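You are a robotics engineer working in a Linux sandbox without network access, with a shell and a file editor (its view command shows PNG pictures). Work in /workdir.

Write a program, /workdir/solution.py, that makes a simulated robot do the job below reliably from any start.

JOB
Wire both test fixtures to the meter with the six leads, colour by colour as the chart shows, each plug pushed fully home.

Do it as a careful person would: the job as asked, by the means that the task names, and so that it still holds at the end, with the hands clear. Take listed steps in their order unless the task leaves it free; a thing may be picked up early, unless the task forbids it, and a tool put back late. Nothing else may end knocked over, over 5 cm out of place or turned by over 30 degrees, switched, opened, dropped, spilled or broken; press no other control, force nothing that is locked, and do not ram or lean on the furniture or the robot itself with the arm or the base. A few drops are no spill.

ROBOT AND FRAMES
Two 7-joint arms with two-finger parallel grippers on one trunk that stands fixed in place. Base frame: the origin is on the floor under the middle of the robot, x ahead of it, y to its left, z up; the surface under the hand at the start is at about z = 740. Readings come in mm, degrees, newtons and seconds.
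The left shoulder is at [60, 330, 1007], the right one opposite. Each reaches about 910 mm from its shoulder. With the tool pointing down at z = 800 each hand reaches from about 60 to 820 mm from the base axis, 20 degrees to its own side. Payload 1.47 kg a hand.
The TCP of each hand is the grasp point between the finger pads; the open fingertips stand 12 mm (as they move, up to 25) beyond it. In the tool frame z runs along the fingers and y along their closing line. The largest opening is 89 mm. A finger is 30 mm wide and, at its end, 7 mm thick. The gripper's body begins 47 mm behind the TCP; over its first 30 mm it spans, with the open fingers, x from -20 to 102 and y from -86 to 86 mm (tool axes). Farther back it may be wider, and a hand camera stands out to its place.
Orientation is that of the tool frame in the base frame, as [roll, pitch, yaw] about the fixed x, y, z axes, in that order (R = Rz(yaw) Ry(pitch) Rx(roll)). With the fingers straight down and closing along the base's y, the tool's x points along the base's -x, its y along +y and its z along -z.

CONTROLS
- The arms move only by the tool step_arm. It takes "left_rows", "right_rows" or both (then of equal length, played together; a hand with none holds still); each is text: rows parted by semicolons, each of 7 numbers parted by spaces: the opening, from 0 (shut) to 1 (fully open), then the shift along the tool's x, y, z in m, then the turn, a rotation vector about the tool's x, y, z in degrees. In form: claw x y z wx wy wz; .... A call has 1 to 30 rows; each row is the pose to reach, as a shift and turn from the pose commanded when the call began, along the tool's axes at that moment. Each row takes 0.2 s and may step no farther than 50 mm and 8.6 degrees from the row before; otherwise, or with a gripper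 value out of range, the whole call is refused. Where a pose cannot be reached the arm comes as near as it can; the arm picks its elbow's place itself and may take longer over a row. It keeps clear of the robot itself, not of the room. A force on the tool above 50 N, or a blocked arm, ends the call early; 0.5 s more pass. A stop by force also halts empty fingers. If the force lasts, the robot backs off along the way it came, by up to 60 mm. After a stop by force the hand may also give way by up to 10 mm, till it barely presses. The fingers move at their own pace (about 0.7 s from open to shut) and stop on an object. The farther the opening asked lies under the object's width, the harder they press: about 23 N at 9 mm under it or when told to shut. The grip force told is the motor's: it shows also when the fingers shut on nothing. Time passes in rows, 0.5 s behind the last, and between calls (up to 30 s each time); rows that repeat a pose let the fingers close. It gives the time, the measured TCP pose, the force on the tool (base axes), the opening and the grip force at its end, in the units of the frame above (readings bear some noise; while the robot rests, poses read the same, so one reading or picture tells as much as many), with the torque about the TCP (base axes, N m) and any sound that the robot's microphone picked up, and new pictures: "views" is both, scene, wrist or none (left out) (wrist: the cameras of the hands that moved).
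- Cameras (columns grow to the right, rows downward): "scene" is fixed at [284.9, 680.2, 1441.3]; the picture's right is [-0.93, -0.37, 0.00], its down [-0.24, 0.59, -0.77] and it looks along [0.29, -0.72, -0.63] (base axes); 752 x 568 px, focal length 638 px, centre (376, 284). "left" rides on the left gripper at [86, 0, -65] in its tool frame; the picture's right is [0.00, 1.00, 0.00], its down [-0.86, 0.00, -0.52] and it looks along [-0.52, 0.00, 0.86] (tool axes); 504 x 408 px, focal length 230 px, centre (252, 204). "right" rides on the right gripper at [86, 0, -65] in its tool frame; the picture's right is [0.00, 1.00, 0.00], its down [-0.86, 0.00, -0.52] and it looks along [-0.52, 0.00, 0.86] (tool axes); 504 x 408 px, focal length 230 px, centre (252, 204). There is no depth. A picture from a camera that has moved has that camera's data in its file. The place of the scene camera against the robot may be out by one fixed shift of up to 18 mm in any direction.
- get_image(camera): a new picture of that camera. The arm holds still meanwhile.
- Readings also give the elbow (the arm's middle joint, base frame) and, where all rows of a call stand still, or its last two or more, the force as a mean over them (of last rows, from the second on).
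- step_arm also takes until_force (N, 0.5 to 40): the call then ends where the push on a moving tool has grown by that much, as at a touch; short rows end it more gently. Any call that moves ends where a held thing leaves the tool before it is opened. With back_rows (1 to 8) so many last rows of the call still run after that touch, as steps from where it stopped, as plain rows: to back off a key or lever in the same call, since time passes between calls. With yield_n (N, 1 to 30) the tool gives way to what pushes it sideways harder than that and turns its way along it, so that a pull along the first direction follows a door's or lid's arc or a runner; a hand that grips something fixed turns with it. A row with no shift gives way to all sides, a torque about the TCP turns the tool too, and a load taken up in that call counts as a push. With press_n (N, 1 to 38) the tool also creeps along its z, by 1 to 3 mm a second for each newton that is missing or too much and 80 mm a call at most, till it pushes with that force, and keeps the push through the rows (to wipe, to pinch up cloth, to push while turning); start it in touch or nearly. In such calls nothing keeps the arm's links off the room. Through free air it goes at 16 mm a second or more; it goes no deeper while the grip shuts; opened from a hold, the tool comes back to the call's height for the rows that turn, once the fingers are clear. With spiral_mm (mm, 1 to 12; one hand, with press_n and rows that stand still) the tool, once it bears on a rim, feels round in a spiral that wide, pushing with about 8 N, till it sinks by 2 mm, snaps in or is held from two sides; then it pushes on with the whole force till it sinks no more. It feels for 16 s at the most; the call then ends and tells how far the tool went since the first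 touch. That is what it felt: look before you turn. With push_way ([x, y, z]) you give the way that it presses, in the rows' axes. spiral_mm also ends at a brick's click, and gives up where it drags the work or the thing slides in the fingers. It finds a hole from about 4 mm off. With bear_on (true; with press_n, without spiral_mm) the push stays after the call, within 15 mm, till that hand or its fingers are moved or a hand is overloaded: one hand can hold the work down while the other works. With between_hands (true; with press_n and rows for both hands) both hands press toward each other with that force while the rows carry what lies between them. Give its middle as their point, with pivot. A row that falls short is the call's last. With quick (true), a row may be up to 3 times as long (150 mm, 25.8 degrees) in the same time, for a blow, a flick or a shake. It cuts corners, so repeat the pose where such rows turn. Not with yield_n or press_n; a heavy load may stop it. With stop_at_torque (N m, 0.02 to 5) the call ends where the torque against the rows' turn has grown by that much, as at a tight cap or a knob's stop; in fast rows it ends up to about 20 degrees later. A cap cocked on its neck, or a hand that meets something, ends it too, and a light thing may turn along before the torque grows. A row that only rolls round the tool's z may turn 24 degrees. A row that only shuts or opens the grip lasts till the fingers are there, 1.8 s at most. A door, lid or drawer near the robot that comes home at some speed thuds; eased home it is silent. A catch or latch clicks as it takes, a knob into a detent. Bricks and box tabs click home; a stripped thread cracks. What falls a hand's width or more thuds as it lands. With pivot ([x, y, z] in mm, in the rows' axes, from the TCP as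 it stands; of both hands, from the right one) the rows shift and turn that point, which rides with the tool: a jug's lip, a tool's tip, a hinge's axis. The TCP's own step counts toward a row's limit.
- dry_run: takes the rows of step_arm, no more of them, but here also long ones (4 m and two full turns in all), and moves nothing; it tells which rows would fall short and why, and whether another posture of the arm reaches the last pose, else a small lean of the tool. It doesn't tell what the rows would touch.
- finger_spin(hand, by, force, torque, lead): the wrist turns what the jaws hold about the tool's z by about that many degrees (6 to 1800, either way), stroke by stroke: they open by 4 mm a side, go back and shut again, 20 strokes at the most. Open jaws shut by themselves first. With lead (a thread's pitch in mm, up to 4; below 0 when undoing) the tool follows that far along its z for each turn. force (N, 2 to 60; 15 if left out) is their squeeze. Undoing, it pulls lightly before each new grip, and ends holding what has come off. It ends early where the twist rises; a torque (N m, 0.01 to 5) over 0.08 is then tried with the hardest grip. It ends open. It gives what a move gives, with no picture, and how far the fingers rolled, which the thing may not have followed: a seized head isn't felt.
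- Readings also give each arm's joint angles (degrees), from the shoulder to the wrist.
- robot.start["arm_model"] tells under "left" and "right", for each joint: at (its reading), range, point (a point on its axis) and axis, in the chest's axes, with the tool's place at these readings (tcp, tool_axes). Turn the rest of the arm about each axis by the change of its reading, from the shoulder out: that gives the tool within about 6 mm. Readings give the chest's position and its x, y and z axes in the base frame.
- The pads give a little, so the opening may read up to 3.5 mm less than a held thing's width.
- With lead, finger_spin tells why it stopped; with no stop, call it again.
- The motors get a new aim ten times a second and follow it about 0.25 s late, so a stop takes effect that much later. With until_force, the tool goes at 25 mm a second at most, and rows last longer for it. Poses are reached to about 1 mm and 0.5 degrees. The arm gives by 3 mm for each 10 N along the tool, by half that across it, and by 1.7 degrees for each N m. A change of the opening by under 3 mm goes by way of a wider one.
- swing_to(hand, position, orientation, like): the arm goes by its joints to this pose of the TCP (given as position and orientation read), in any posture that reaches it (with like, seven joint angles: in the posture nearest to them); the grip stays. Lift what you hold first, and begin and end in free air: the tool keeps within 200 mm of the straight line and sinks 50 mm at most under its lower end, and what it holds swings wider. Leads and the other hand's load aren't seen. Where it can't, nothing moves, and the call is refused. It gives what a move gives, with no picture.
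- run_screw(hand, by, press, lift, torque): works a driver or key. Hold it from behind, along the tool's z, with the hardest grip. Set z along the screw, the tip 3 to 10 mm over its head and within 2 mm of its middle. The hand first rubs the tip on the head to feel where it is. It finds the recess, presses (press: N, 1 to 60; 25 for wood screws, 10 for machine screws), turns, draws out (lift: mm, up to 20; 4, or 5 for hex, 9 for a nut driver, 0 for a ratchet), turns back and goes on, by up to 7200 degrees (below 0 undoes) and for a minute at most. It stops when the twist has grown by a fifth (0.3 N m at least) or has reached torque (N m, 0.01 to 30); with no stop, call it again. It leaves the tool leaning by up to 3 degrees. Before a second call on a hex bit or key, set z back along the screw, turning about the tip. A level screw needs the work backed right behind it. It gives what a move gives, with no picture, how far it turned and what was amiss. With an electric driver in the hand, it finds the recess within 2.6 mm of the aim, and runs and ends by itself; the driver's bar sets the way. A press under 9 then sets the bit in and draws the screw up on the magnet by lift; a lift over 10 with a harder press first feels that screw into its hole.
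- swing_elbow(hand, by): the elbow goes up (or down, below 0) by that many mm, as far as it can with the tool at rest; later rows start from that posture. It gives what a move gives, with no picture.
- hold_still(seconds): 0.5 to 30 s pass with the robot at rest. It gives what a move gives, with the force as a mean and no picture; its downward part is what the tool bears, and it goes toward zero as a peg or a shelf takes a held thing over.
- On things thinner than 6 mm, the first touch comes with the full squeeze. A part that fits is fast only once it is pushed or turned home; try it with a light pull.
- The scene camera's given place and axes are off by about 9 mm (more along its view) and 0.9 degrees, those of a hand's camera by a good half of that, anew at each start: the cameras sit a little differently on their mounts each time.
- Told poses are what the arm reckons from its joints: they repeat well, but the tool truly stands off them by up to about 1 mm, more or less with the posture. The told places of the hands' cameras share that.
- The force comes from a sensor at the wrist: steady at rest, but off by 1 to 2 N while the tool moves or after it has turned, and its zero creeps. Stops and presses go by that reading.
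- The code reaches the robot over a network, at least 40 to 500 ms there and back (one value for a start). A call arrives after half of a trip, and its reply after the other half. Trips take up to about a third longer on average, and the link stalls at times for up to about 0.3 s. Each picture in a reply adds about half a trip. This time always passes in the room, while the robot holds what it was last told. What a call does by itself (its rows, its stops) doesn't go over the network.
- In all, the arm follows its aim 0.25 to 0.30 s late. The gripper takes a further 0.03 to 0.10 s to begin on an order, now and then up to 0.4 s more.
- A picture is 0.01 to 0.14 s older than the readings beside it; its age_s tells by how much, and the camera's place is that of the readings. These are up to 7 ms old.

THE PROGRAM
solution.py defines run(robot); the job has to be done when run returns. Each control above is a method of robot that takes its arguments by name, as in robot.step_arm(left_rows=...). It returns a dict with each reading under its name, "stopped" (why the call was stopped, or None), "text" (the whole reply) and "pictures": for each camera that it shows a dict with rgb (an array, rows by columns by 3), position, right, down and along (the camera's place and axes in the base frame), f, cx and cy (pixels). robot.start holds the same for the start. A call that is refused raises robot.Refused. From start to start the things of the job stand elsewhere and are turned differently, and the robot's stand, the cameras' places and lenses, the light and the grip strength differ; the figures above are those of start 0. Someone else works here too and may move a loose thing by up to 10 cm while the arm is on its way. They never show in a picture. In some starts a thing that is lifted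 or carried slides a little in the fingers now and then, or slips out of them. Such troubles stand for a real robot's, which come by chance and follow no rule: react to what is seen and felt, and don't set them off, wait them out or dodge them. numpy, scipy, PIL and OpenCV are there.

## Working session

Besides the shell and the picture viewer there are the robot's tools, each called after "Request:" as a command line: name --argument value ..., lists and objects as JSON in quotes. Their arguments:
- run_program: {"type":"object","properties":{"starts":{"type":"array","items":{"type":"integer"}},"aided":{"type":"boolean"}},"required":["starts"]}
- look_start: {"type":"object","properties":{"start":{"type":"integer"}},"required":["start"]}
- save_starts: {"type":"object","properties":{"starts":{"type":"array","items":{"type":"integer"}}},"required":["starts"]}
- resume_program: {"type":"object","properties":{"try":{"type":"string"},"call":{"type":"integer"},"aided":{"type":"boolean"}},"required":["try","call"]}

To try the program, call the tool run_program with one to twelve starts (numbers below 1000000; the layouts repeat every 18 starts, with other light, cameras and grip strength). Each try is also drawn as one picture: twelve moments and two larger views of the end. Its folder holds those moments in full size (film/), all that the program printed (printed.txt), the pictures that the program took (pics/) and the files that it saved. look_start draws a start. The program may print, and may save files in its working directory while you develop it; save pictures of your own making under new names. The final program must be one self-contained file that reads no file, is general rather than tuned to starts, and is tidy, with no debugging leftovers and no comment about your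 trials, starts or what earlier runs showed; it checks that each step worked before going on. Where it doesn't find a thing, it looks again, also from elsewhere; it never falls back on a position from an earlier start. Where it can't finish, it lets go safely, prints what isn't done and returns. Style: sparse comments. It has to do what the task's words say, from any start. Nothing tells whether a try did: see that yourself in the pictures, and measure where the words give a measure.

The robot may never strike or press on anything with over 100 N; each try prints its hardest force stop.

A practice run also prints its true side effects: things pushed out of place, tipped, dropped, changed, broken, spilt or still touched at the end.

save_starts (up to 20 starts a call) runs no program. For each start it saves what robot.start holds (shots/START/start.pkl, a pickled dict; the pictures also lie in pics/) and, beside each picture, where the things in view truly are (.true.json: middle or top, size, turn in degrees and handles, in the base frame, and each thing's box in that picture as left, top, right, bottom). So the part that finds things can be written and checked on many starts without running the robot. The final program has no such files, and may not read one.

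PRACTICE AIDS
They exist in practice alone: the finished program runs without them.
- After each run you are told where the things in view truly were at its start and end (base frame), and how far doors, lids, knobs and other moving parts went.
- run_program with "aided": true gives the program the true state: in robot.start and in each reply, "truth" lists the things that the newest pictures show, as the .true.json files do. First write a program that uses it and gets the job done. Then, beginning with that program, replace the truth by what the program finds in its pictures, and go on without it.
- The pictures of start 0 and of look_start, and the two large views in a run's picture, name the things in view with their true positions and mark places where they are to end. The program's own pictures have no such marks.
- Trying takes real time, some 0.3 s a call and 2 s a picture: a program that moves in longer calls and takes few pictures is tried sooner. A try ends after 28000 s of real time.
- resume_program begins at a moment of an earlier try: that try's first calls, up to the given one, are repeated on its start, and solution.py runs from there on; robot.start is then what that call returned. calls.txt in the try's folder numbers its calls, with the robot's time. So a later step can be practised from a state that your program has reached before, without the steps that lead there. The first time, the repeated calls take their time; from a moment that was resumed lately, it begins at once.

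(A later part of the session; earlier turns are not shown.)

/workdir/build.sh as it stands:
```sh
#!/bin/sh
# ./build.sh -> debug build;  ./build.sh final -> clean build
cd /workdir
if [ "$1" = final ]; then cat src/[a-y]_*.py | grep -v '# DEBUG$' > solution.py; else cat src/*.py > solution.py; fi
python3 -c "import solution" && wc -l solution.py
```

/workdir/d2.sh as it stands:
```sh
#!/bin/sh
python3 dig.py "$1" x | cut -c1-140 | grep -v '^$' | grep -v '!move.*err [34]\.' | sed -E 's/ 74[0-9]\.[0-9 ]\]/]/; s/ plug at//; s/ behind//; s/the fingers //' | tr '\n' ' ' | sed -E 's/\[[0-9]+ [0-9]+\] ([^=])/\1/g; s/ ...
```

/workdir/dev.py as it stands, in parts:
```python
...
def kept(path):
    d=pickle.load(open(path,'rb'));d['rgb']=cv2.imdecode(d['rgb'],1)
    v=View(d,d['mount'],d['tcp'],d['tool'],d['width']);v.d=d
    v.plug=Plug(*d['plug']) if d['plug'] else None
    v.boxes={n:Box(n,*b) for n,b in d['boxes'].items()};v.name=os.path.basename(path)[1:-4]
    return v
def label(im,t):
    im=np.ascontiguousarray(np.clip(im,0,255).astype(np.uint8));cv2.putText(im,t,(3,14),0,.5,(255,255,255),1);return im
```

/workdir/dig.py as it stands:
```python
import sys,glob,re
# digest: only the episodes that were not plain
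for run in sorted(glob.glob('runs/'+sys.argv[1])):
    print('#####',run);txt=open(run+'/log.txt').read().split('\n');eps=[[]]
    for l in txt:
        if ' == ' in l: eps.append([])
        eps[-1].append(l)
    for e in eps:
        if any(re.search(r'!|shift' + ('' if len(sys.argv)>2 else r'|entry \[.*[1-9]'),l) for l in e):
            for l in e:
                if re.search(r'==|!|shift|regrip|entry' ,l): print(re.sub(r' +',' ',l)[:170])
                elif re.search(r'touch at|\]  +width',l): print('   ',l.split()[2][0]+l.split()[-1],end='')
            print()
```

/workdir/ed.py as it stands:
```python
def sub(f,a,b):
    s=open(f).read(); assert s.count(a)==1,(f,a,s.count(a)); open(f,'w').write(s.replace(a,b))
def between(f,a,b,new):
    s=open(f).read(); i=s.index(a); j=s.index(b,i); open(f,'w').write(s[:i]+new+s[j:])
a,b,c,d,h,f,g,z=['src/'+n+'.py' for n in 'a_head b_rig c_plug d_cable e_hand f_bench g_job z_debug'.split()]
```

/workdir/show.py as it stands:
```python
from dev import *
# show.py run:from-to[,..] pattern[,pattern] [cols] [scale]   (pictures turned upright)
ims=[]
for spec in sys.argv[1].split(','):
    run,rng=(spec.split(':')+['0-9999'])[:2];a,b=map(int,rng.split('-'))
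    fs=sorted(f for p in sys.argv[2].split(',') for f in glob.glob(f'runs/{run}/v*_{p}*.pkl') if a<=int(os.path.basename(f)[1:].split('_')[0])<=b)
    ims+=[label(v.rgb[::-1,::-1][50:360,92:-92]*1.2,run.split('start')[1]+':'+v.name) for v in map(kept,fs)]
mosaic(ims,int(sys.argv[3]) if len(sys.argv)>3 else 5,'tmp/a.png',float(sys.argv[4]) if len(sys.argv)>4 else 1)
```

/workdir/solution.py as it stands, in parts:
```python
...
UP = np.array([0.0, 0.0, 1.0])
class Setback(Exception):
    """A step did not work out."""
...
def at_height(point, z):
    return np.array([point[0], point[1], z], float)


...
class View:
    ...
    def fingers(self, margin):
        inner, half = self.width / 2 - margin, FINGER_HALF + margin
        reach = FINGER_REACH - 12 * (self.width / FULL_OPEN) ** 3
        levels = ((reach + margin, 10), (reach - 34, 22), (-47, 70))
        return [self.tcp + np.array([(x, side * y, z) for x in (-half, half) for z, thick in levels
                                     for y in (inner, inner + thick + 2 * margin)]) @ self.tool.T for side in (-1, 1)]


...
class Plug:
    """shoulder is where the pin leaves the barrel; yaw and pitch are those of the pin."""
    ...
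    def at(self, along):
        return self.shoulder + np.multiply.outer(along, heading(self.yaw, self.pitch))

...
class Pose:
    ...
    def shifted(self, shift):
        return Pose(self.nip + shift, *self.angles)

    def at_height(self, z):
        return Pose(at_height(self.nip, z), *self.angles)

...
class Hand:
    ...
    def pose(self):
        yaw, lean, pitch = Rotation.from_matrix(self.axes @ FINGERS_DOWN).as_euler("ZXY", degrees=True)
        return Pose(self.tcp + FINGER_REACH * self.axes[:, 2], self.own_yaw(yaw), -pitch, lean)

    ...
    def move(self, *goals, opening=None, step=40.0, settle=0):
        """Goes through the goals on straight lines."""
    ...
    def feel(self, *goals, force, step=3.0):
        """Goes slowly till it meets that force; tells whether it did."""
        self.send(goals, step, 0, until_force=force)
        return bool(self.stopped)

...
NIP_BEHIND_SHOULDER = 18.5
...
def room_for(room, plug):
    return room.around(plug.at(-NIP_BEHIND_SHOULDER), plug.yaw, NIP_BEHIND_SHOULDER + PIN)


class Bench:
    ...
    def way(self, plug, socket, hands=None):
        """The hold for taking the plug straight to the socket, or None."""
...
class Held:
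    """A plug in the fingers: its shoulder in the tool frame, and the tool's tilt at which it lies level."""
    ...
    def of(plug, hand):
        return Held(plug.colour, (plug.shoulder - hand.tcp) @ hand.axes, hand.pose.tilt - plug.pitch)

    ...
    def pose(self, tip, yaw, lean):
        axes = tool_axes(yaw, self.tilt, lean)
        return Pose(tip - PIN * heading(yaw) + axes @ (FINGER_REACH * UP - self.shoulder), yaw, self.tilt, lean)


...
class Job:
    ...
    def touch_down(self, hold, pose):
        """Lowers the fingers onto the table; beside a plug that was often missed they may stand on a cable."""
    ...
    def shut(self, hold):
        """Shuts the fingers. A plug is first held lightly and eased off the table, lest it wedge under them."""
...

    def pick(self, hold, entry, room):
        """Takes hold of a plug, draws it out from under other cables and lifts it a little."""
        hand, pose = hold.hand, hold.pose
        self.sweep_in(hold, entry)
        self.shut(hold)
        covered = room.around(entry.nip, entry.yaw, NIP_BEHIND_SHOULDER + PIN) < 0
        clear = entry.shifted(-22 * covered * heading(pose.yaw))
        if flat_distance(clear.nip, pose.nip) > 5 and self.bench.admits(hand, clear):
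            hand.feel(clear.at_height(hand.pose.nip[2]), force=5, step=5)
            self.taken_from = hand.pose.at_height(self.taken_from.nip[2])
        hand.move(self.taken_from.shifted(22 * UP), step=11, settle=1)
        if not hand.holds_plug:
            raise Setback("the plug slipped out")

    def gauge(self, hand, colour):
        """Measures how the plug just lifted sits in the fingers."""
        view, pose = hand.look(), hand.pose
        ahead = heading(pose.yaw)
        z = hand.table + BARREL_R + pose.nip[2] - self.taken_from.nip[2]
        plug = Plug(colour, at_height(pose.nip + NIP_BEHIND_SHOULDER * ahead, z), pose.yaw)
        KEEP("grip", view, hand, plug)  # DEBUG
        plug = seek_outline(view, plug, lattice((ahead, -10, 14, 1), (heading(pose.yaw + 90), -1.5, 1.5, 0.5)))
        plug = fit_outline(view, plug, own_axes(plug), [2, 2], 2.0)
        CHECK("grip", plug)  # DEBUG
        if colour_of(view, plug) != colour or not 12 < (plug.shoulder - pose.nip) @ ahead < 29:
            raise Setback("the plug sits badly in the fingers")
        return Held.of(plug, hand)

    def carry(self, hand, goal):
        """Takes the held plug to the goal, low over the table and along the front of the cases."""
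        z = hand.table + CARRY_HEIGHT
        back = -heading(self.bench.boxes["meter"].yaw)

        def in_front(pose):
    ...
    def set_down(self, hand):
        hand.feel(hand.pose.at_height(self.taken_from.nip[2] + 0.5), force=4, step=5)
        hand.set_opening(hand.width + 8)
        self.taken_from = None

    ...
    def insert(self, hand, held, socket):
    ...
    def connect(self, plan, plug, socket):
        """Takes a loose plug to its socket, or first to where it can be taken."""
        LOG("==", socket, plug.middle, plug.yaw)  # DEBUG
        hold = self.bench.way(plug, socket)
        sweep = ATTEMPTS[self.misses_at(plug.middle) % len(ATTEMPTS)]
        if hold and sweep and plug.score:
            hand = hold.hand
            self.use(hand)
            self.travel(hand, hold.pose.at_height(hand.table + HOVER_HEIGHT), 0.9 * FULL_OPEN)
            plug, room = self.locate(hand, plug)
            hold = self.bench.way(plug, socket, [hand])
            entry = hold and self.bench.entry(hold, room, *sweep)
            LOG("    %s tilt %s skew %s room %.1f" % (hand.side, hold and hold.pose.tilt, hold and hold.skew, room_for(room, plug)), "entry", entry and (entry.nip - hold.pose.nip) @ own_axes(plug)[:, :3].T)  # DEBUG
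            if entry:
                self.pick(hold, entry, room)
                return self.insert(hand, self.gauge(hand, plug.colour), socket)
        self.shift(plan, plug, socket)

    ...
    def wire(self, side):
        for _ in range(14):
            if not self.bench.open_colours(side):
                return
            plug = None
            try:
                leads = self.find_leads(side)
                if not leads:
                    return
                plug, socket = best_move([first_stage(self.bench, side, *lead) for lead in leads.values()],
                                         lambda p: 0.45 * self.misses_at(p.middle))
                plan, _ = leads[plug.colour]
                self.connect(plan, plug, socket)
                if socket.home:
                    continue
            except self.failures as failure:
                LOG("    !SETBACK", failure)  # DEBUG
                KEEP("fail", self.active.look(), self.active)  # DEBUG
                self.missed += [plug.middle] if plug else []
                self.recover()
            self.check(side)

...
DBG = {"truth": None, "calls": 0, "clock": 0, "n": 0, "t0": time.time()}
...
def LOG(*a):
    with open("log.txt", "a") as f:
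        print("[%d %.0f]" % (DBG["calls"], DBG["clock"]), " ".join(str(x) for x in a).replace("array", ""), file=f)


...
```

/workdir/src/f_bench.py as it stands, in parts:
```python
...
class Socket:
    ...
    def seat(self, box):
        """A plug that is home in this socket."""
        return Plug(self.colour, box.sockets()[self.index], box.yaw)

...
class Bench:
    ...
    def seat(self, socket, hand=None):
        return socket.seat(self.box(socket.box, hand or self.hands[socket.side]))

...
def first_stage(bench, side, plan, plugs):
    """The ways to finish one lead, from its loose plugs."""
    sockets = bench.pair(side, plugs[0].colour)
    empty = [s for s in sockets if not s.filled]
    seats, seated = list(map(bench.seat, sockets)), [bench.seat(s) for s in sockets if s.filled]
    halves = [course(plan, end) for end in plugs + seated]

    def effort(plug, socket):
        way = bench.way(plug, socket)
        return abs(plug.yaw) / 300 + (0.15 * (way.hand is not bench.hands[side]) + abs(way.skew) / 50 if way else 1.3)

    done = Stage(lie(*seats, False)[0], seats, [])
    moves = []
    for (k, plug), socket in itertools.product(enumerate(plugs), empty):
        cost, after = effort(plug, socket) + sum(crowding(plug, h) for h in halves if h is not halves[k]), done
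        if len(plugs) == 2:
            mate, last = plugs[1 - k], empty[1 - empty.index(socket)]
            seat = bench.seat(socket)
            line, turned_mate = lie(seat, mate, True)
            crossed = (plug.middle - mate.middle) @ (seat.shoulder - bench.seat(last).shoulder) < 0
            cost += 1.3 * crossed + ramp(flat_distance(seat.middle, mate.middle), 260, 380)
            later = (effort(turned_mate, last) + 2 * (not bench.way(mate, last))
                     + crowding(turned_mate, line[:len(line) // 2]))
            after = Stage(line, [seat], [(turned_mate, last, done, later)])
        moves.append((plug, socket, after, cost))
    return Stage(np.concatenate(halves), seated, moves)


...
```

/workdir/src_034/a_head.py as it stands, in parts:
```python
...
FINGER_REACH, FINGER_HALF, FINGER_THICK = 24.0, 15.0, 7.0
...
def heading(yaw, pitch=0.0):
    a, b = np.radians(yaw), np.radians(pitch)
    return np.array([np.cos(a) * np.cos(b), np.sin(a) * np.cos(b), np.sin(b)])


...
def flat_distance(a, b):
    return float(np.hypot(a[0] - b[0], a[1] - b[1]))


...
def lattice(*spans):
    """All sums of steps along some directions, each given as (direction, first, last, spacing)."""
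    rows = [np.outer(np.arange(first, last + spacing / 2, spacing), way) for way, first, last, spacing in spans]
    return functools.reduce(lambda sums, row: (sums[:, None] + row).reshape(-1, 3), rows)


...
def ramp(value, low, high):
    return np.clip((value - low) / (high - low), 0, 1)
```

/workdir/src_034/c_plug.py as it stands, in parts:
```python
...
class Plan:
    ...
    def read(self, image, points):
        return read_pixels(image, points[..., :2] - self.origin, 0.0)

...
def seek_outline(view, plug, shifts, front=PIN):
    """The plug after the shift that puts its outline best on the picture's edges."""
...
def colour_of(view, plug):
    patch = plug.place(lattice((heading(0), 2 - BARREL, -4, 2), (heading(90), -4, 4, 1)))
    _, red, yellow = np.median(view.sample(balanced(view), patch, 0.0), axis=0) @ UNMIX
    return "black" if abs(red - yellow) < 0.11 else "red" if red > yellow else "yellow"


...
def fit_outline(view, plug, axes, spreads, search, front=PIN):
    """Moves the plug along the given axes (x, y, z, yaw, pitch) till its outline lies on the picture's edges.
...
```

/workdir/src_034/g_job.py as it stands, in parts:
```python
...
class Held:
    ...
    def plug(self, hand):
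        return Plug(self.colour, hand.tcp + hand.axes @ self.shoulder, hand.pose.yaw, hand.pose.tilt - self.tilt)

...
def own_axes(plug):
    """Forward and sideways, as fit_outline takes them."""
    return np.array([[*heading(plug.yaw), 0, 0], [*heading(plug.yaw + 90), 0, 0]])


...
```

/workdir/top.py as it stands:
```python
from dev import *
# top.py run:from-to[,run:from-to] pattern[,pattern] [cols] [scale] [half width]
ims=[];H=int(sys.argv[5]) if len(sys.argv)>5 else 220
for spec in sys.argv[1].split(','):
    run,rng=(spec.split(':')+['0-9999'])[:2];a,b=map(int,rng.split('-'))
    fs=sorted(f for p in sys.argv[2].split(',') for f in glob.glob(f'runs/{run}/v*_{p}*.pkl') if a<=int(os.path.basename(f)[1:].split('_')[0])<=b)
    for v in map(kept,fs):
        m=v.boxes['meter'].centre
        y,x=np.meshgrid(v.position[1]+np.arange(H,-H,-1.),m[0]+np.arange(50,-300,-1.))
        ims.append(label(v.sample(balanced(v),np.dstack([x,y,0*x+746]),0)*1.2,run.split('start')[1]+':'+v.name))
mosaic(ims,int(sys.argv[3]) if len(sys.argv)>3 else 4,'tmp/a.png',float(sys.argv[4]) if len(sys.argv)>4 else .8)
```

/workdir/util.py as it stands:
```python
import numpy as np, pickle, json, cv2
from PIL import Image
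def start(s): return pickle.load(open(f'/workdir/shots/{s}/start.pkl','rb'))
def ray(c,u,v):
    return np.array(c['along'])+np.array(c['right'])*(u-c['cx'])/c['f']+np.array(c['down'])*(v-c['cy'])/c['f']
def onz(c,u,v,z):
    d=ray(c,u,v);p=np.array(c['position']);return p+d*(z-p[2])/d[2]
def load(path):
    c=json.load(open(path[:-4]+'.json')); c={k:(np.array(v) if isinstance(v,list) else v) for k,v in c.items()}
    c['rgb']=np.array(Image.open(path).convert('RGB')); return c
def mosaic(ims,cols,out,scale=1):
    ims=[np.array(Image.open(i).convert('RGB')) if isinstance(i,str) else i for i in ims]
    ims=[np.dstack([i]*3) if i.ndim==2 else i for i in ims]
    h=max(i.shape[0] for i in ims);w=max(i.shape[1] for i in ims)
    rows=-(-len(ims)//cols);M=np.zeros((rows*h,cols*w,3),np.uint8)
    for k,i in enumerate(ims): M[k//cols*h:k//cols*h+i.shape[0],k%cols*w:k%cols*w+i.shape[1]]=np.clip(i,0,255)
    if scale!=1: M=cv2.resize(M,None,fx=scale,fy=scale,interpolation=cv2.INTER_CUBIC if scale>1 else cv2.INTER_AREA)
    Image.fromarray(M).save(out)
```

```bash
cd /workdir && for r in 034_start172 033_start154 033_start159 034_start176 033_start153; do ./d2.sh $r 170; done | grep -v '^$'; python3 top.py 034_start172:0-260 over 6 0.62 210
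```

```text
# runs/034_start172 
[101] red meter B [ 537. -221. 747.] 40.0 right tilt 6 skew 0 room -1.0 entry None shift: right hold 155, skew 0 tilt 1 room 11.8, by [-56.3 32.5 0. ] yaw 25 turn 0 t0.3 
[122] red meter B [ 511.5 -259.5] 0.0 right tilt 6 skew 0 room -1.0 entry [ 3. -15.] t5.4!SETBACK came down on something 
[159] red meter B [ 513.5 -257.8] 0.0 shift: right hold 180, skew 0 tilt 1 room 4.9, by [ 27.4 -75.2 0. ] yaw -103 turn 0 t0.4 w2.7 
[178] red meter B [ 502.3 -262.8] 30.0 shift: right hold 155, skew 0 tilt 1 room 12.1, by [-25. -43.3 0. ] yaw -125 turn 0 t0.3 w2.7 
[224] red meter B [ 463.8 -196.8] 40.0 right tilt 6 skew 0 room -1.0 entry [54. -0.] t0.4 t0.3!SETBACK did not close on the plug alone 
[338] yellow meter A [466.5 52.5] -45.0 left tilt 6 skew 0 room -1.0 entry [ 3. -15.] t2.6 t2.5 w12.7!probe [9.4 0.4 1.3] [-6.3 2.2 3. ] tilt 6 [2.3 0.5 0. ] lean 0 
[389] red fixture A1 [553.2 316.] 35.0 left tilt 6 skew 0 room 40.2 entry [0. 0.] t2.4 w12.7!box meter [ 1.8 -0.9 -0. ] 0.2 
# runs/033_start154 
[99] red meter B [ 537.2 -221.8] 40.0 right tilt 6 skew 0 room -1.0 entry None shift: right hold 155, skew 0 tilt 1 room 8.4, by [-61.1 22.2 0. ] yaw 25 turn 0 t2.2 w2.0 
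[120] red meter B [ 504.8 -264.] 5.0 right tilt 6 skew 0 room -1.0 entry [ 6. -15.] t6.5!SETBACK came down on something 
[157] red meter B [ 506.2 -262.] 5.0 shift: right hold 185, skew 0 tilt 1 room 13.8, by [ 40. -69.3 0. ] yaw -84 turn 0 t2.2 w2.6 
[176] red meter B [ 502. -263.8] 35.0 shift: right hold 150, skew 0 tilt 1 room 7.0, by [-49.2 -8.7 0. ] yaw -135 turn 0 t2.0 w2.6 
# runs/033_start159 
[121] red fixture B3 [ 537.5 -198.8] 10.0 shift: right hold 45, skew 0 tilt 1 room -1.0, by [-45. 9.4 0. ] yaw 10 turn 9 t3.8!SETBACK came down on something 
[134] red meter B [ 570.5 -138.2] -10.0 shift: right hold 45, skew 0 tilt 1 room 13.0, by [-49.5 2.8 0. ] yaw -6 turn -3 t1.2 w2.8 
[153] red fixture B3 [ 537.2 -198.] 5.0 shift: right hold 210, skew 0 tilt 1 room 6.3, by [-38.3 32.1 0. ] yaw -35 turn 0 t1.3 w2.4 
[172] red meter B [ 482. -130.2] -10.0 right tilt 6 skew 0 room 2.5 entry [0. 0.] t1.3 w12.7!probe [ 2.2 0.1 -0.2] [-1.5 -0.6 0.9] tilt 6 [-0.6 -0.1 0. ] lean 0 
[198] red fixture B3 [ 498. -202.] -5.0 shift: right hold 160, skew 0 tilt 1 room 4.6, by [-11.3 64. 0. ] yaw -58 turn 0 t1.1 w1.5 
[217] red fixture B3 [ 456.5 -195.2] -35.0 right tilt 10 skew 24 room -1.0 entry None shift: right hold 0, skew 0 tilt 1 room -1.0, by [-31.6 -37.6 0. ] yaw -47 turn 15 t
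[232] red fixture B3 [ 456.2 -195.2] -35.0 right tilt 6 skew 0 room -1.0 entry None shift: right hold 155, skew 0 tilt 1 room 4.7, by [-25. 43.3 0. ] yaw -66 turn 0 t1.3 
[253] red fixture B3 [ 415. -171.] -45.0 right tilt 6 skew 0 room -1.0 entry None shift: right hold 135, skew 0 tilt 1 room 28.2, by [-32.1 38.3 0. ] yaw -66 turn 0 t1.2 
# runs/034_start176 
[151] black fixture B2 [ 559.2 -193.8] -60.0 right tilt 6 skew 0 room -1.0 entry None shift: right hold 110, skew 0 tilt 1 room 6.7, by [-90. 107.2 0. ] yaw -64 turn 0 t-
[240] red meter A [611.8 270.2] 30.0 left tilt 6 skew 0 room -1.0 entry [21. 0.] t0.5 t0.7 w12.7!SETBACK the plug sits badly in the fingers 
[289] red meter A [644. 296.2] 55.0 left tilt 10 skew 0 room -1.0 entry [9. 6.] t0.5 t0.4 w12.7!slide 3.7 0.3 width 12.4 !probe [7.8 0.6 0.1] [-1. 0.1 -0.2] tilt 10 [0.2 
[333] red meter A [632. 288. 747.] 60.0 shift: left hold 135, skew 0 tilt 1 room 6.0, by [-90. 107.2 0. ] yaw -29 turn 0 t0.4 w1.9 
# runs/033_start153 
[126] black meter B [ 473.5 -285.5] -55.0 right tilt 6 skew 0 room -1.0 entry [ 33. -15.] t0.2 t-0.0!SETBACK did not close on the plug alone 
[171] black meter B [ 472.2 -243.2] -20.0 right tilt 6 skew 0 room -1.0 entry None shift: right hold 70, skew 0 tilt 1 room 8.0, by [-36.9 -26.4 0. ] yaw 26 turn -19 t-0.
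[192] black meter B [ 438.8 -243.2] 5.0 right tilt 6 skew 0 room -1.0 entry [30. 9.] t3.4!SETBACK came down on something 
[207] black meter B [ 435. -242.8] 10.0 shift: right hold 60, skew 0 tilt 1 room 21.3, by [-12.6 -42.7 0. ] yaw 29 turn -19 t0.3 w2.8 
```

View /workdir/tmp/a.png

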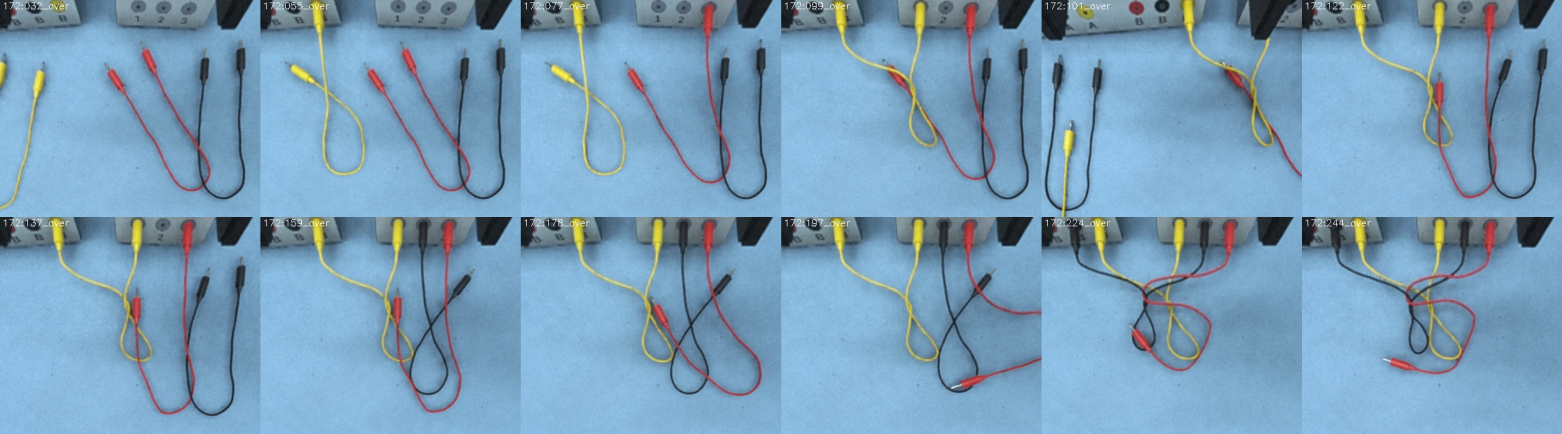

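```bash
cd /workdir && cat > e5.py <<'EOF'
from ed import *
sub(f,'''            cost += 1.3 * crossed + ramp(flat_distance(seat.middle, mate.middle), 260, 380)
''','''            passes_mate = ramp((seat.middle - mate.middle)[1] * np.sign((plug.middle - mate.middle)[1]), 25, -15)
            cost += max(1.3 * crossed, 0.4 * passes_mate) + ramp(flat_distance(seat.middle, mate.middle), 260, 380)
''')
EOF
python3 e5.py && python3 t31.py > tmp/order1.txt; diff tmp/order0.txt tmp/order1.txt | grep '^[<>]' | sort -k2,2n -s
```

```text
< 0 r-290>B(0.0+0.1) r-227>m(0.0+0.0) y-157>B(0.0+0.0) y-94>m(0.1+0.4) b-394>B(0.0+0.0) b-331>m(0.0+0.2)
> 0 r-290>B(0.0+0.1) y-94>m(0.1+0.0) r-227>m(0.0+0.0) y-157>B(0.6+0.0) b-394>B(0.4+0.0) b-331>m(0.0+0.2)
< 1 y-191>B(0.0+0.0) y-127>m(0.0+0.0) r-332>B(0.1+0.0) r-276>m(0.0+1.0) b-461>B(0.3+0.0) b-401>m(0.1+0.0)
> 1 r-332>B(0.1+0.0) y-127>m(0.4+0.0) r-276>m(0.0+0.0) y-191>B(0.8+0.2) b-401>m(0.5+0.0) b-461>B(0.2+0.0)
< 2 r-226>B(0.1+0.1) r-164>m(0.0+0.0) y-98>B(0.0+0.0) y-37>m(0.0+1.0) b-337>B(0.1+0.0) b-276>m(0.1+0.0)
> 2 y-98>B(0.0+0.0) y-37>m(0.0+0.0) r-226>B(0.1+0.1) r-164>m(0.0+1.0) b-337>B(0.5+0.0) b-276>m(0.1+0.0)
< 4 r-203>B(0.1+0.0) r-141>m(0.0+0.0) y-80>B(0.1+0.0) y-16>m(0.0+1.0) b-370>B(0.3+0.0) b-315>m(0.1+0.0)
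> 4 r-203>B(0.1+0.0) y-80>B(0.1+0.0) y-16>m(0.0+0.0) r-141>m(0.0+1.0) b-370>B(0.7+0.0) b-315>m(0.1+0.0)
< 5 r-321>B(0.1+0.0) r-267>m(0.0+0.0) y-183>B(0.1+0.2) b-409>B(0.0+0.0) b-347>m(0.0+0.0)
> 5 r-321>B(0.1+0.0) r-267>m(0.0+0.0) y-183>B(0.1+0.2) b-409>B(0.4+0.0) b-347>m(0.0+0.0)
< 6 r-325>m(0.1+0.0) y-228>B(0.0+0.1) r-379>B(0.1+0.3) y-164>m(0.1+0.2) b-506>B(0.0+0.0) b-442>m(0.0+0.1)
> 6 r-325>m(0.1+0.0) y-228>B(0.0+0.1) r-379>B(0.1+0.3) y-164>m(0.1+0.2) b-506>B(0.4+0.0) b-442>m(0.0+0.1)
< 7 y-197>B(0.0+0.0) y-133>m(0.1+0.0) r-338>B(0.0+0.1) r-275>m(0.0+0.9) b-342>m(0.5+0.2) b-400>B(0.2+0.0)
> 7 r-275>m(0.0+0.0) y-197>B(0.0+0.0) r-338>B(0.1+0.1) y-133>m(0.1+0.8) b-342>m(0.5+0.2) b-400>B(0.2+0.0)
< 9 y-140>B(0.0+0.0) y-77>m(0.1+0.0) r-326>B(0.0+0.0) r-263>m(0.0+1.0) b-363>B(0.1+0.0) b-319>m(0.3+0.1)
> 9 y-77>m(0.3+0.0) r-263>m(0.0+0.0) y-140>B(1.0+0.0) r-326>B(0.1+0.0) b-319>m(0.5+0.0) b-363>B(0.2+0.0)
< 10 y-37>m(0.0+0.0) r-277>B(0.1+0.0) y-99>B(0.0+0.0) r-223>m(0.0+0.5) b-424>B(0.0+0.0) b-366>m(0.0+0.1)
> 10 r-277>B(0.1+0.0) y-99>B(0.0+0.0) y-37>m(0.1+0.0) r-223>m(0.0+0.5) b-424>B(0.4+0.0) b-366>m(0.0+0.1)
< 11 r-395>B(0.1+0.0) y-282>B(0.1+0.0) y-221>m(0.0+0.0) r-333>m(0.0+0.2) b-540>B(0.0+0.0) b-476>m(0.1+0.0)
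> 11 r-395>B(0.1+0.0) y-282>B(0.1+0.0) y-221>m(0.0+0.0) r-333>m(0.0+0.3) b-540>B(0.4+0.0) b-476>m(0.1+0.0)
< 12 y-150>B(0.0+0.0) y-91>m(0.1+0.0) r-325>B(0.0+0.1) r-261>m(0.0+1.0) b-432>B(0.1+0.0) b-371>m(0.0+0.0)
> 12 y-150>B(0.0+0.0) y-91>m(0.1+0.0) r-325>B(0.0+0.1) r-261>m(0.0+1.0) b-432>B(0.5+0.0) b-371>m(0.0+0.0)
< 13 r-161>m(0.0+0.0) y-84>B(0.1+0.1) r-221>B(0.1+0.1) y-9>m(0.1+0.2) b-352>B(0.1+0.0) b-294>m(0.0+0.1)
> 13 r-161>m(0.0+0.0) y-84>B(0.1+0.1) r-221>B(0.1+0.1) y-9>m(0.1+0.2) b-352>B(0.5+0.0) b-294>m(0.0+0.1)
< 15 y-57>B(0.0+0.0) y7>m(0.1+0.0) b-254>m(0.3+0.1) b-318>B(0.2+0.0) r-195>B(0.0+0.3) r-131>m(0.1+0.2)
> 15 r-195>B(0.0+0.0) y-57>B(0.0+0.0) b-254>m(0.3+0.3) r-131>m(0.1+0.0) b-318>B(0.2+0.0) y7>m(0.1+0.5)
< 16 y-156>m(0.0+0.0) r-291>m(0.1+0.1) y-219>B(0.2+0.2) b-466>B(0.0+0.0) b-403>m(0.0+0.0) r-347>B(0.1+0.1)
> 16 r-291>m(0.1+0.0) y-219>B(0.0+0.2) b-403>m(0.2+0.0) r-347>B(0.1+0.0) b-466>B(0.1+0.0) y-156>m(0.0+0.2)
< 17 r-354>B(0.0+0.0) y-230>B(0.1+0.0) y-168>m(0.1+0.0) r-297>m(0.0+0.1) b-470>B(0.1+0.0) b-409>m(0.2+1.0)
> 17 b-409>m(0.1+0.0) r-354>B(0.0+0.0) b-470>B(0.1+0.0) y-230>B(0.1+1.0) y-168>m(0.1+0.1) r-297>m(0.0+0.1)
```

```bash
cd /workdir && python3 top.py 034_start148:290-296,034_start148:455-463,034_start148:515-522 over 3 1.2 210; cp tmp/a.png tmp/b.png; python3 show.py 034_start148:294-312 hover,grip,fail 3 1.5; python3 -c "
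import cv2,numpy as np
a,b=cv2.imread('tmp/a.png'),cv2.imread('tmp/b.png');w=max(a.shape[1],b.shape[1])
cv2.imwrite('tmp/a.png',np.vstack([np.pad(x,((0,0),(0,w-x.shape[1]),(0,0))) for x in (b[:420],a)]))"; sed -n '/^\[294 /,/^\[322 /p' runs/034_start148/log.txt | grep -v "stands\|box" | cut -c1-150; grep -c "not joined" runs/034*/log.txt | tr '\n' ' '
```

```text
[294 576]   seen y(504,194,10|0.91) y(460,-237,50|0.88)
[294 576]   links [ 0. 89.]
[294 576]   plan y-237>m5:0.41
[294 576] == yellow plug at meter B [ 460.  -236.8  746.1] 50.0
[296 580]     hover [ 464.1 -231.   746.1] yaw 52.1 pitch 0.0 score 1.00 
[296 580]     right tilt 6 skew -12 room -1.0 entry [21. -6.]
[300 588]     touch at 1.2
[303 592]     touch at 1.4
[305 594]     light 13.3 [0.1 0.1 0.2] [ 0.   0.  -0.1]
[307 596]     width 12.8
[309 598]     grip [ 455.1 -238.9  768.8] yaw 40.4 pitch 0.0 score 0.97 
[309 598]     !SETBACK the plug sits badly in the fingers
[322 624]   seen r(559,296,0|0.98) r(562,360,0|0.95)
runs/034_start148/log.txt:4 runs/034_start163/log.txt:0 runs/034_start165/log.txt:0 runs/034_start166/log.txt:5 runs/034_start169/log.txt:0 runs/034_start171/log.txt:0 runs/034_start172/log.txt:0 runs/034_start173/log.txt:0 runs/034_start175/log.txt:0 runs/034_start176/log.txt:0 runs/034_start179/log.txt:0 runs/034_start184/log.txt:3 
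```

View /workdir/tmp/a.png

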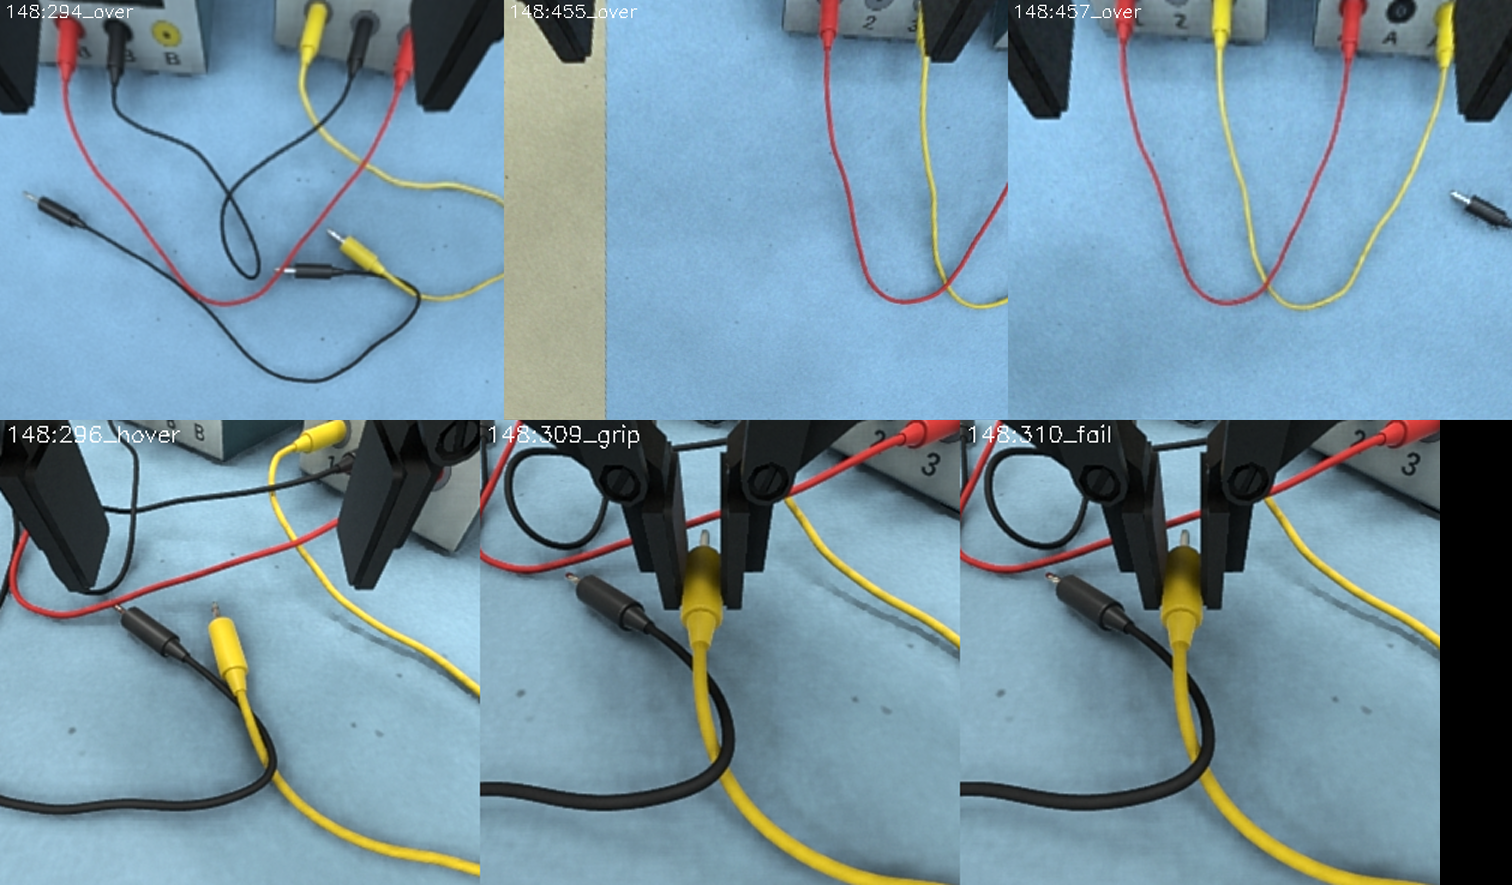

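```bash
cd /workdir && cat > t33.py <<'EOF'
from dev import *
import re,random
def off(v,lo,hi):
    plug=v.plug;ahead=heading(plug.yaw);nip=v.tcp+FINGER_REACH*v.tool[:,2]
    p=seek_outline(v,plug,lattice((ahead,lo,hi,1),(heading(plug.yaw+90),-1.5,1.5,.5)));p=fit_outline(v,p,own_axes(p),[2,2],2.)
    return round(float((p.shoulder-nip)@ahead),1),colour_of(v,p)==plug.colour
ims=[]
for f in sorted(glob.glob('runs/0[23]*/log.txt')):
    for n in re.findall(r'\[(\d+) \d+\] +!SETBACK the plug sits',open(f).read()):
        v=kept(f[:-7]+'v%03d_grip.pkl'%int(n));print(f[5:-8],n,v.plug.colour,off(v,-10,14),off(v,-18,20),v.width)
        ims.append(label(v.rgb[::-1,::-1][90:230,202:-202]*1.2,f[14:-8]+':'+n))
mosaic(ims,8,'tmp/a.png',1.6)
fs=glob.glob('runs/03[234]*/v*_grip.pkl');random.seed(1);random.shuffle(fs)
o=np.array([(off(v,-10,14)[0],off(v,-18,20)[0]) for v in map(kept,fs[:150])]);print(np.percentile(o[:,0],[0,2,10,50,90,98,100]),o[abs(o[:,0]-o[:,1])>1])
EOF
python3 t33.py
```

```text
021_start40 195 yellow (35.3, True) (35.4, True) 12.5
021_start40 222 yellow (35.4, True) (35.4, True) 12.5
021_start40 247 yellow (31.6, True) (31.6, True) 12.8
023_start44 125 red (34.5, True) (34.6, True) 12.8
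023_start50 237 red (8.6, True) (8.6, True) 12.9
032_start112 212 yellow (35.2, False) (35.3, False) 12.4
032_start112 241 yellow (29.8, True) (29.8, True) 12.4
032_start87 66 yellow (37.2, True) (38.4, True) 11.2
033_start152 144 red (32.7, True) (32.8, True) 12.8
034_start148 309 yellow (6.9, True) (6.9, True) 12.8
034_start166 235 yellow (35.2, False) (35.3, False) 12.8
034_start176 255 red (9.4, True) (9.4, True) 12.7
034_start184 577 black (9.2, True) (9.2, True) 12.5
[15.6 16.5 17.3 18.5 19.7 20.7 24.4] []
```

View /workdir/tmp/a.png

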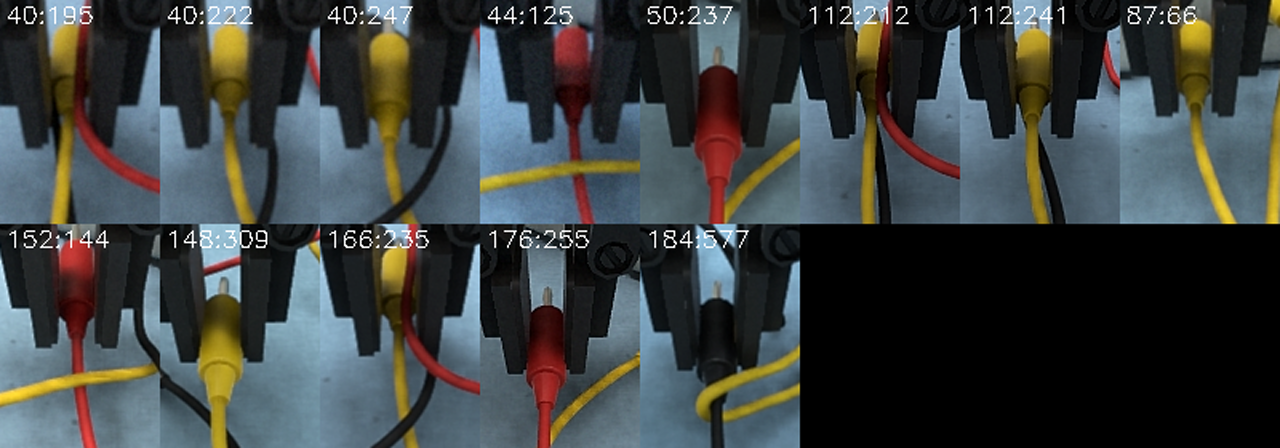

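```bash
cd /workdir && cat > e6.py <<'EOF'
from ed import *
sub(g,'''            self.taken_from = hand.pose.at_height(self.taken_from.nip[2])
        hand.move(self.taken_from.shifted(22 * UP), step=11, settle=1)
        if not hand.holds_plug:
            raise Setback("the plug slipped out")

    def gauge(self, hand, colour):
        """Measures how the plug just lifted sits in the fingers."""
''','''            self.taken_from = hand.pose.at_height(self.taken_from.nip[2])
        for regrips_left in (2, 1, 0):
            plug = self.lift(hand, colour)
            excess = (plug.shoulder - hand.pose.nip) @ heading(plug.yaw) - NIP_BEHIND_SHOULDER
            if -5 < excess < 8:
                return Held.of(plug, hand)
            if regrips_left:
                self.regrip(hold, excess * heading(plug.yaw))
        raise Setback("the plug sits badly in the fingers")

    def regrip(self, hold, slide):
        hand = hold.hand
        LOG("    !regrip", slide)  # DEBUG
        self.set_down(hand)
        hand.feel(hand.pose.shifted(slide), force=5)
        self.touch_down(hold, hand.pose.at_height(hold.pose.nip[2]))
        self.shut(hold)

    def lift(self, hand, colour):
        """Lifts the plug a little and gives it as it is seen to sit in the fingers."""
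        hand.move(self.taken_from.shifted(22 * UP), step=11, settle=1)
        if not hand.holds_plug:
            raise Setback("the plug slipped out")
''')
sub(g,'''        if colour_of(view, plug) != colour or not 12 < (plug.shoulder - pose.nip) @ ahead < 29:
            raise Setback("the plug sits badly in the fingers")
        return Held.of(plug, hand)
''','''        if colour_of(view, plug) != colour:
            raise Setback("another lead is in the fingers")
        return plug
''')
sub(g,'''    def pick(self, hold, entry, room):
        """Takes hold of a plug, draws it out from under other cables and lifts it a little."""''','''    def pick(self, hold, entry, room, colour):
        """Takes hold of a plug, draws it out from under other cables and lifts it; gives it as held."""''')
sub(g,'''                self.pick(hold, entry, room)
                return self.insert(hand, self.gauge(hand, plug.colour), socket)''','''                return self.insert(hand, self.pick(hold, entry, room, plug.colour), socket)''')
sub(g,'for _ in range(14):','for _ in range(18):')
EOF
python3 e6.py && ./build.sh && cp solution.py tmp/clean.py && python3 - <<'EOF'
s=open('/workdir/solution.py').read()
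a="            hold = self.bench.way(plug, socket, [hand])\n"
assert s.count(a)==1
s=s.replace(a,"            DBG['k'] = DBG.get('k', 0) + 1\n            if room_for(room, plug) > 12: plug = Plug(plug.colour, plug.at((10, -14)[DBG['k'] % 2]), plug.yaw, 0., plug.score)\n"+a)
open('/workdir/solution.py','w').write(s)
EOF
```

```text
1765 solution.py
```

Request:
run_program --starts '[202,190,181,182]'

```text
start 202: the program ran to its end; ended at 756 s after 453 calls; force stops 0; side effects: none; picture: runs/035_start202/film.png
truly, at the start (base frame, mm): red test lead middle [433.0, 331.0, 743.0]; red plug middle [567.0, 359.0, 746.0], turned -92.0 degrees; red plug middle [565.0, 295.0, 746.0], turned -92.0 degrees; black test lead middle [425.0, 57.0, 743.0]; black plug middle [561.0, 89.0, 746.0], turned -90.0 degrees; black plug middle [553.0, 29.0, 746.0], turned -87.0 degrees; yellow test lead middle [375.0, 201.0, 743.0]; yellow plug middle [499.0, 256.0, 746.0], turned -79.0 degrees; yellow plug middle [511.0, 193.0, 746.0], turned -79.0 degrees; yellow test lead middle [424.0, -17.0, 743.0]; yellow plug middle [559.0, -18.0, 746.0], turned -101.0 degrees; yellow plug middle [546.0, -82.0, 746.0], turned -108.0 degrees; black test lead middle [410.0, -406.0, 743.0]; black plug middle [510.0, -314.0, 746.0], turned -61.0 degrees; black plug middle [541.0, -370.0, 746.0], turned -61.0 degrees; red test lead middle [374.0, -206.0, 743.0]
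truly, at the end (base frame, mm): red test lead middle [502.0, 221.0, 761.0]; red plug middle [634.0, 298.0, 782.0], turned -93.0 degrees; red plug middle [621.0, 130.0, 782.0], turned -95.0 degrees; black test lead middle [500.0, 189.0, 761.0]; black plug middle [631.0, 262.0, 782.0], turned -93.0 degrees; black plug middle [618.0, 94.0, 782.0], turned -95.0 degrees; yellow test lead middle [497.0, 152.0, 760.0]; yellow plug middle [629.0, 226.0, 782.0], turned -94.0 degrees; yellow plug middle [615.0, 58.0, 782.0], turned -95.0 degrees; yellow test lead middle [487.0, -114.0, 758.0]; yellow plug middle [603.0, -85.0, 782.0], turned -95.0 degrees; yellow plug middle [619.0, -196.0, 782.0], turned -105.0 degrees; black test lead middle [517.0, -114.0, 773.0]; black plug middle [606.0, -50.0, 782.0], turned -94.0 degrees; black plug middle [610.0, -231.0, 782.0], turned -105.0 degrees; red test lead middle [490.0, -126.0, 760.0]
All twelve plugs are home.

start 190: the program ran to its end; ended at 722 s after 460 calls; force stops 0; side effects: none; picture: runs/035_start190/film.png
truly, at the start (base frame, mm): red test lead middle [420.0, 307.0, 743.0]; red plug middle [557.0, 315.0, 746.0], turned -100.0 degrees; red plug middle [545.0, 252.0, 746.0], turned -100.0 degrees; black test lead middle [410.0, 45.0, 743.0]; black plug middle [546.0, 62.0, 746.0], turned -97.0 degrees; black plug middle [538.0, -2.0, 746.0], turned -97.0 degrees; yellow test lead middle [311.0, 90.0, 742.0]; yellow plug middle [446.0, 108.0, 746.0], turned -96.0 degrees; yellow plug middle [439.0, 44.0, 746.0], turned -96.0 degrees; yellow test lead middle [411.0, -41.0, 743.0]; yellow plug middle [547.0, -39.0, 746.0], turned -103.0 degrees; yellow plug middle [533.0,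 -101.0, 746.0], turned -103.0 degrees; black test lead middle [430.0, -395.0, 743.0]; black plug middle [555.0, -366.0, 746.0], turned -94.0 degrees; black plug middle [570.0, -424.0, 746.0], turned -89.0 degrees; red test lead middle [438.0, -314.0, 743.0]
truly, at the end (base frame, mm): red test lead middle [472.0, 153.0, 760.0]; red plug middle [603.0, 241.0, 782.0], turned -89.0 degrees; red plug middle [592.0, 71.0, 782.0], turned -85.0 degrees; black test lead middle [475.0, 109.0, 761.0]; black plug middle [604.0, 205.0, 782.0], turned -89.0 degrees; black plug middle [595.0, 36.0, 782.0], turned -85.0 degrees; yellow test lead middle [477.0, 91.0, 760.0]; yellow plug middle [605.0, 169.0, 782.0], turned -89.0 degrees; yellow plug middle [598.0, 0.0, 782.0], turned -85.0 degrees; yellow test lead middle [496.0, -162.0, 760.0]; yellow plug middle [610.0, -144.0, 782.0], turned -85.0 degrees; yellow plug middle [609.0, -257.0, 782.0], turned -92.0 degrees; black test lead middle [511.0, -192.0, 770.0]; black plug middle [607.0, -108.0, 782.0], turned -85.0 degrees; black plug middle [608.0, -293.0, 782.0], turned -93.0 degrees; red test lead middle [510.0, -181.0, 760.0]
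All twelve plugs are home.

start 181: the program ran to its end; ended at 798 s after 422 calls; force stops 0; side effects: none; picture: runs/035_start181/film.png
truly, at the start (base frame, mm): red test lead middle [379.0, 215.0, 743.0]; red plug middle [502.0, 274.0, 746.0], turned -78.0 degrees; red plug middle [516.0, 211.0, 746.0], turned -78.0 degrees; black test lead middle [372.0, -5.0, 743.0]; black plug middle [508.0, -19.0, 746.0], turned -110.0 degrees; black plug middle [486.0, -80.0, 746.0], turned -110.0 degrees; yellow test lead middle [338.0, 97.0, 743.0]; yellow plug middle [474.0, 105.0, 746.0], turned -100.0 degrees; yellow plug middle [463.0, 42.0, 746.0], turned -100.0 degrees; yellow test lead middle [403.0, -138.0, 743.0]; yellow plug middle [539.0, -128.0, 746.0], turned -99.0 degrees; yellow plug middle [529.0, -191.0, 746.0], turned -99.0 degrees; black test lead middle [399.0, -472.0, 743.0]; black plug middle [513.0, -399.0, 746.0], turned -71.0 degrees; black plug middle [534.0, -459.0, 746.0], turned -71.0 degrees; red test lead middle [422.0, -242.0, 743.0]
truly, at the end (base frame, mm): red test lead middle [478.0, 91.0, 760.0]; red plug middle [611.0, 182.0, 782.0], turned -80.0 degrees; red plug middle [595.0, 17.0, 782.0], turned -83.0 degrees; black test lead middle [484.0, 54.0, 760.0]; black plug middle [617.0, 146.0, 782.0], turned -80.0 degrees; black plug middle [599.0, -19.0, 782.0], turned -83.0 degrees; yellow test lead middle [489.0, 26.0, 761.0]; yellow plug middle [624.0, 111.0, 782.0], turned -80.0 degrees; yellow plug middle [603.0, -55.0, 782.0], turned -83.0 degrees; yellow test lead middle [495.0, -225.0, 759.0]; yellow plug middle [621.0, -197.0, 782.0], turned -83.0 degrees; yellow plug middle [623.0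, -294.0, 782.0], turned -101.0 degrees; black test lead middle [490.0, -240.0, 762.0]; black plug middle [617.0, -162.0, 782.0], turned -83.0 degrees; black plug middle [616.0, -330.0, 782.0], turned -101.0 degrees; red test lead middle [493.0, -245.0, 761.0]
All twelve plugs are home.

start 182: the program ran to its end; ended at 568 s after 386 calls; force stops 0; side effects: none; picture: runs/035_start182/film.png
truly, at the start (base frame, mm): red test lead middle [324.0, 230.0, 743.0]; red plug middle [453.0, 270.0, 746.0], turned -86.0 degrees; red plug middle [459.0, 205.0, 746.0], turned -87.0 degrees; black test lead middle [346.0, 2.0, 743.0]; black plug middle [446.0, 94.0, 746.0], turned -61.0 degrees; black plug middle [477.0, 38.0, 746.0], turned -61.0 degrees; yellow test lead middle [395.0, 222.0, 743.0]; yellow plug middle [532.0, 259.0, 746.0], turned -88.0 degrees; yellow plug middle [523.0, 195.0, 746.0], turned -83.0 degrees; yellow test lead middle [363.0, -83.0, 743.0]; yellow plug middle [494.0, -36.0, 746.0], turned -82.0 degrees; yellow plug middle [494.0, -98.0, 746.0], turned -91.0 degrees; black test lead middle [297.0, -337.0, 743.0]; black plug middle [418.0, -275.0, 746.0], turned -76.0 degrees; black plug middle [433.0, -337.0, 746.0], turned -76.0 degrees; red test lead middle [345.0, -133.0, 744.0]
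truly, at the end (base frame, mm): red test lead middle [450.0, 194.0, 761.0]; red plug middle [575.0, 305.0, 782.0], turned -93.0 degrees; red plug middle [566.0, 116.0, 782.0], turned -90.0 degrees; black test lead middle [447.0, 176.0, 760.0]; black plug middle [573.0, 269.0, 782.0], turned -93.0 degrees; black plug middle [566.0, 80.0, 782.0], turned -90.0 degrees; yellow test lead middle [449.0, 159.0, 760.0]; yellow plug middle [571.0, 233.0, 782.0], turned -93.0 degrees; yellow test lead middle [442.0, -131.0, 757.0]; yellow plug middle [566.0, -100.0, 782.0], turned -90.0 degrees; yellow plug middle [570.0, -196.0, 782.0], turned -106.0 degrees; black test lead middle [482.0, -105.0, 770.0]; black plug middle [566.0, -64.0, 782.0], turned -90.0 degrees; black plug middle [560.0, -231.0, 782.0], turned -106.0 degrees; red test lead middle [441.0, -133.0, 759.0]; red plug middle [566.0, -28.0, 782.0], turned -90.0 degrees
All twelve plugs are home.
```

```bash
cd /workdir && ./build.sh && grep -c regrip runs/035*/log.txt | tr '\n' ' '; grep -E "SETBACK|shift:|!probe|!slide|!check" runs/035*/log.txt | cut -c6-170
```

```text
1765 solution.py
runs/035_start181/log.txt:10 runs/035_start182/log.txt:6 runs/035_start190/log.txt:9 runs/035_start202/log.txt:9 035_start182/log.txt:[305 450]     !probe [1.1 0.  0.4] [0.2 0.3 0.2] tilt 6 [-0.6  0.1  0. ] lean -0
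035_start190/log.txt:[192 290]     !SETBACK the fingers came down on something
035_start190/log.txt:[201 309]     shift: right hold 55 behind, skew 0 tilt 1 room -1.0, by [-41.6   8.3   0. ] yaw -43 turn -12
035_start202/log.txt:[233 385]     !probe [ 1.1  0.2 -0.1] [-1.7  0.5  0.5] tilt 6 [-0.9 -0.2  0. ] lean -8
035_start202/log.txt:[275 452]     shift: left hold 150 behind, skew 0 tilt 1 room 7.8, by [-70.  121.2   0. ] yaw 97 turn 0
035_start202/log.txt:[386 642]     shift: left hold 45 behind, skew 0 tilt 1 room 20.1, by [-25.7  58.8   0. ] yaw -58 turn 5
```

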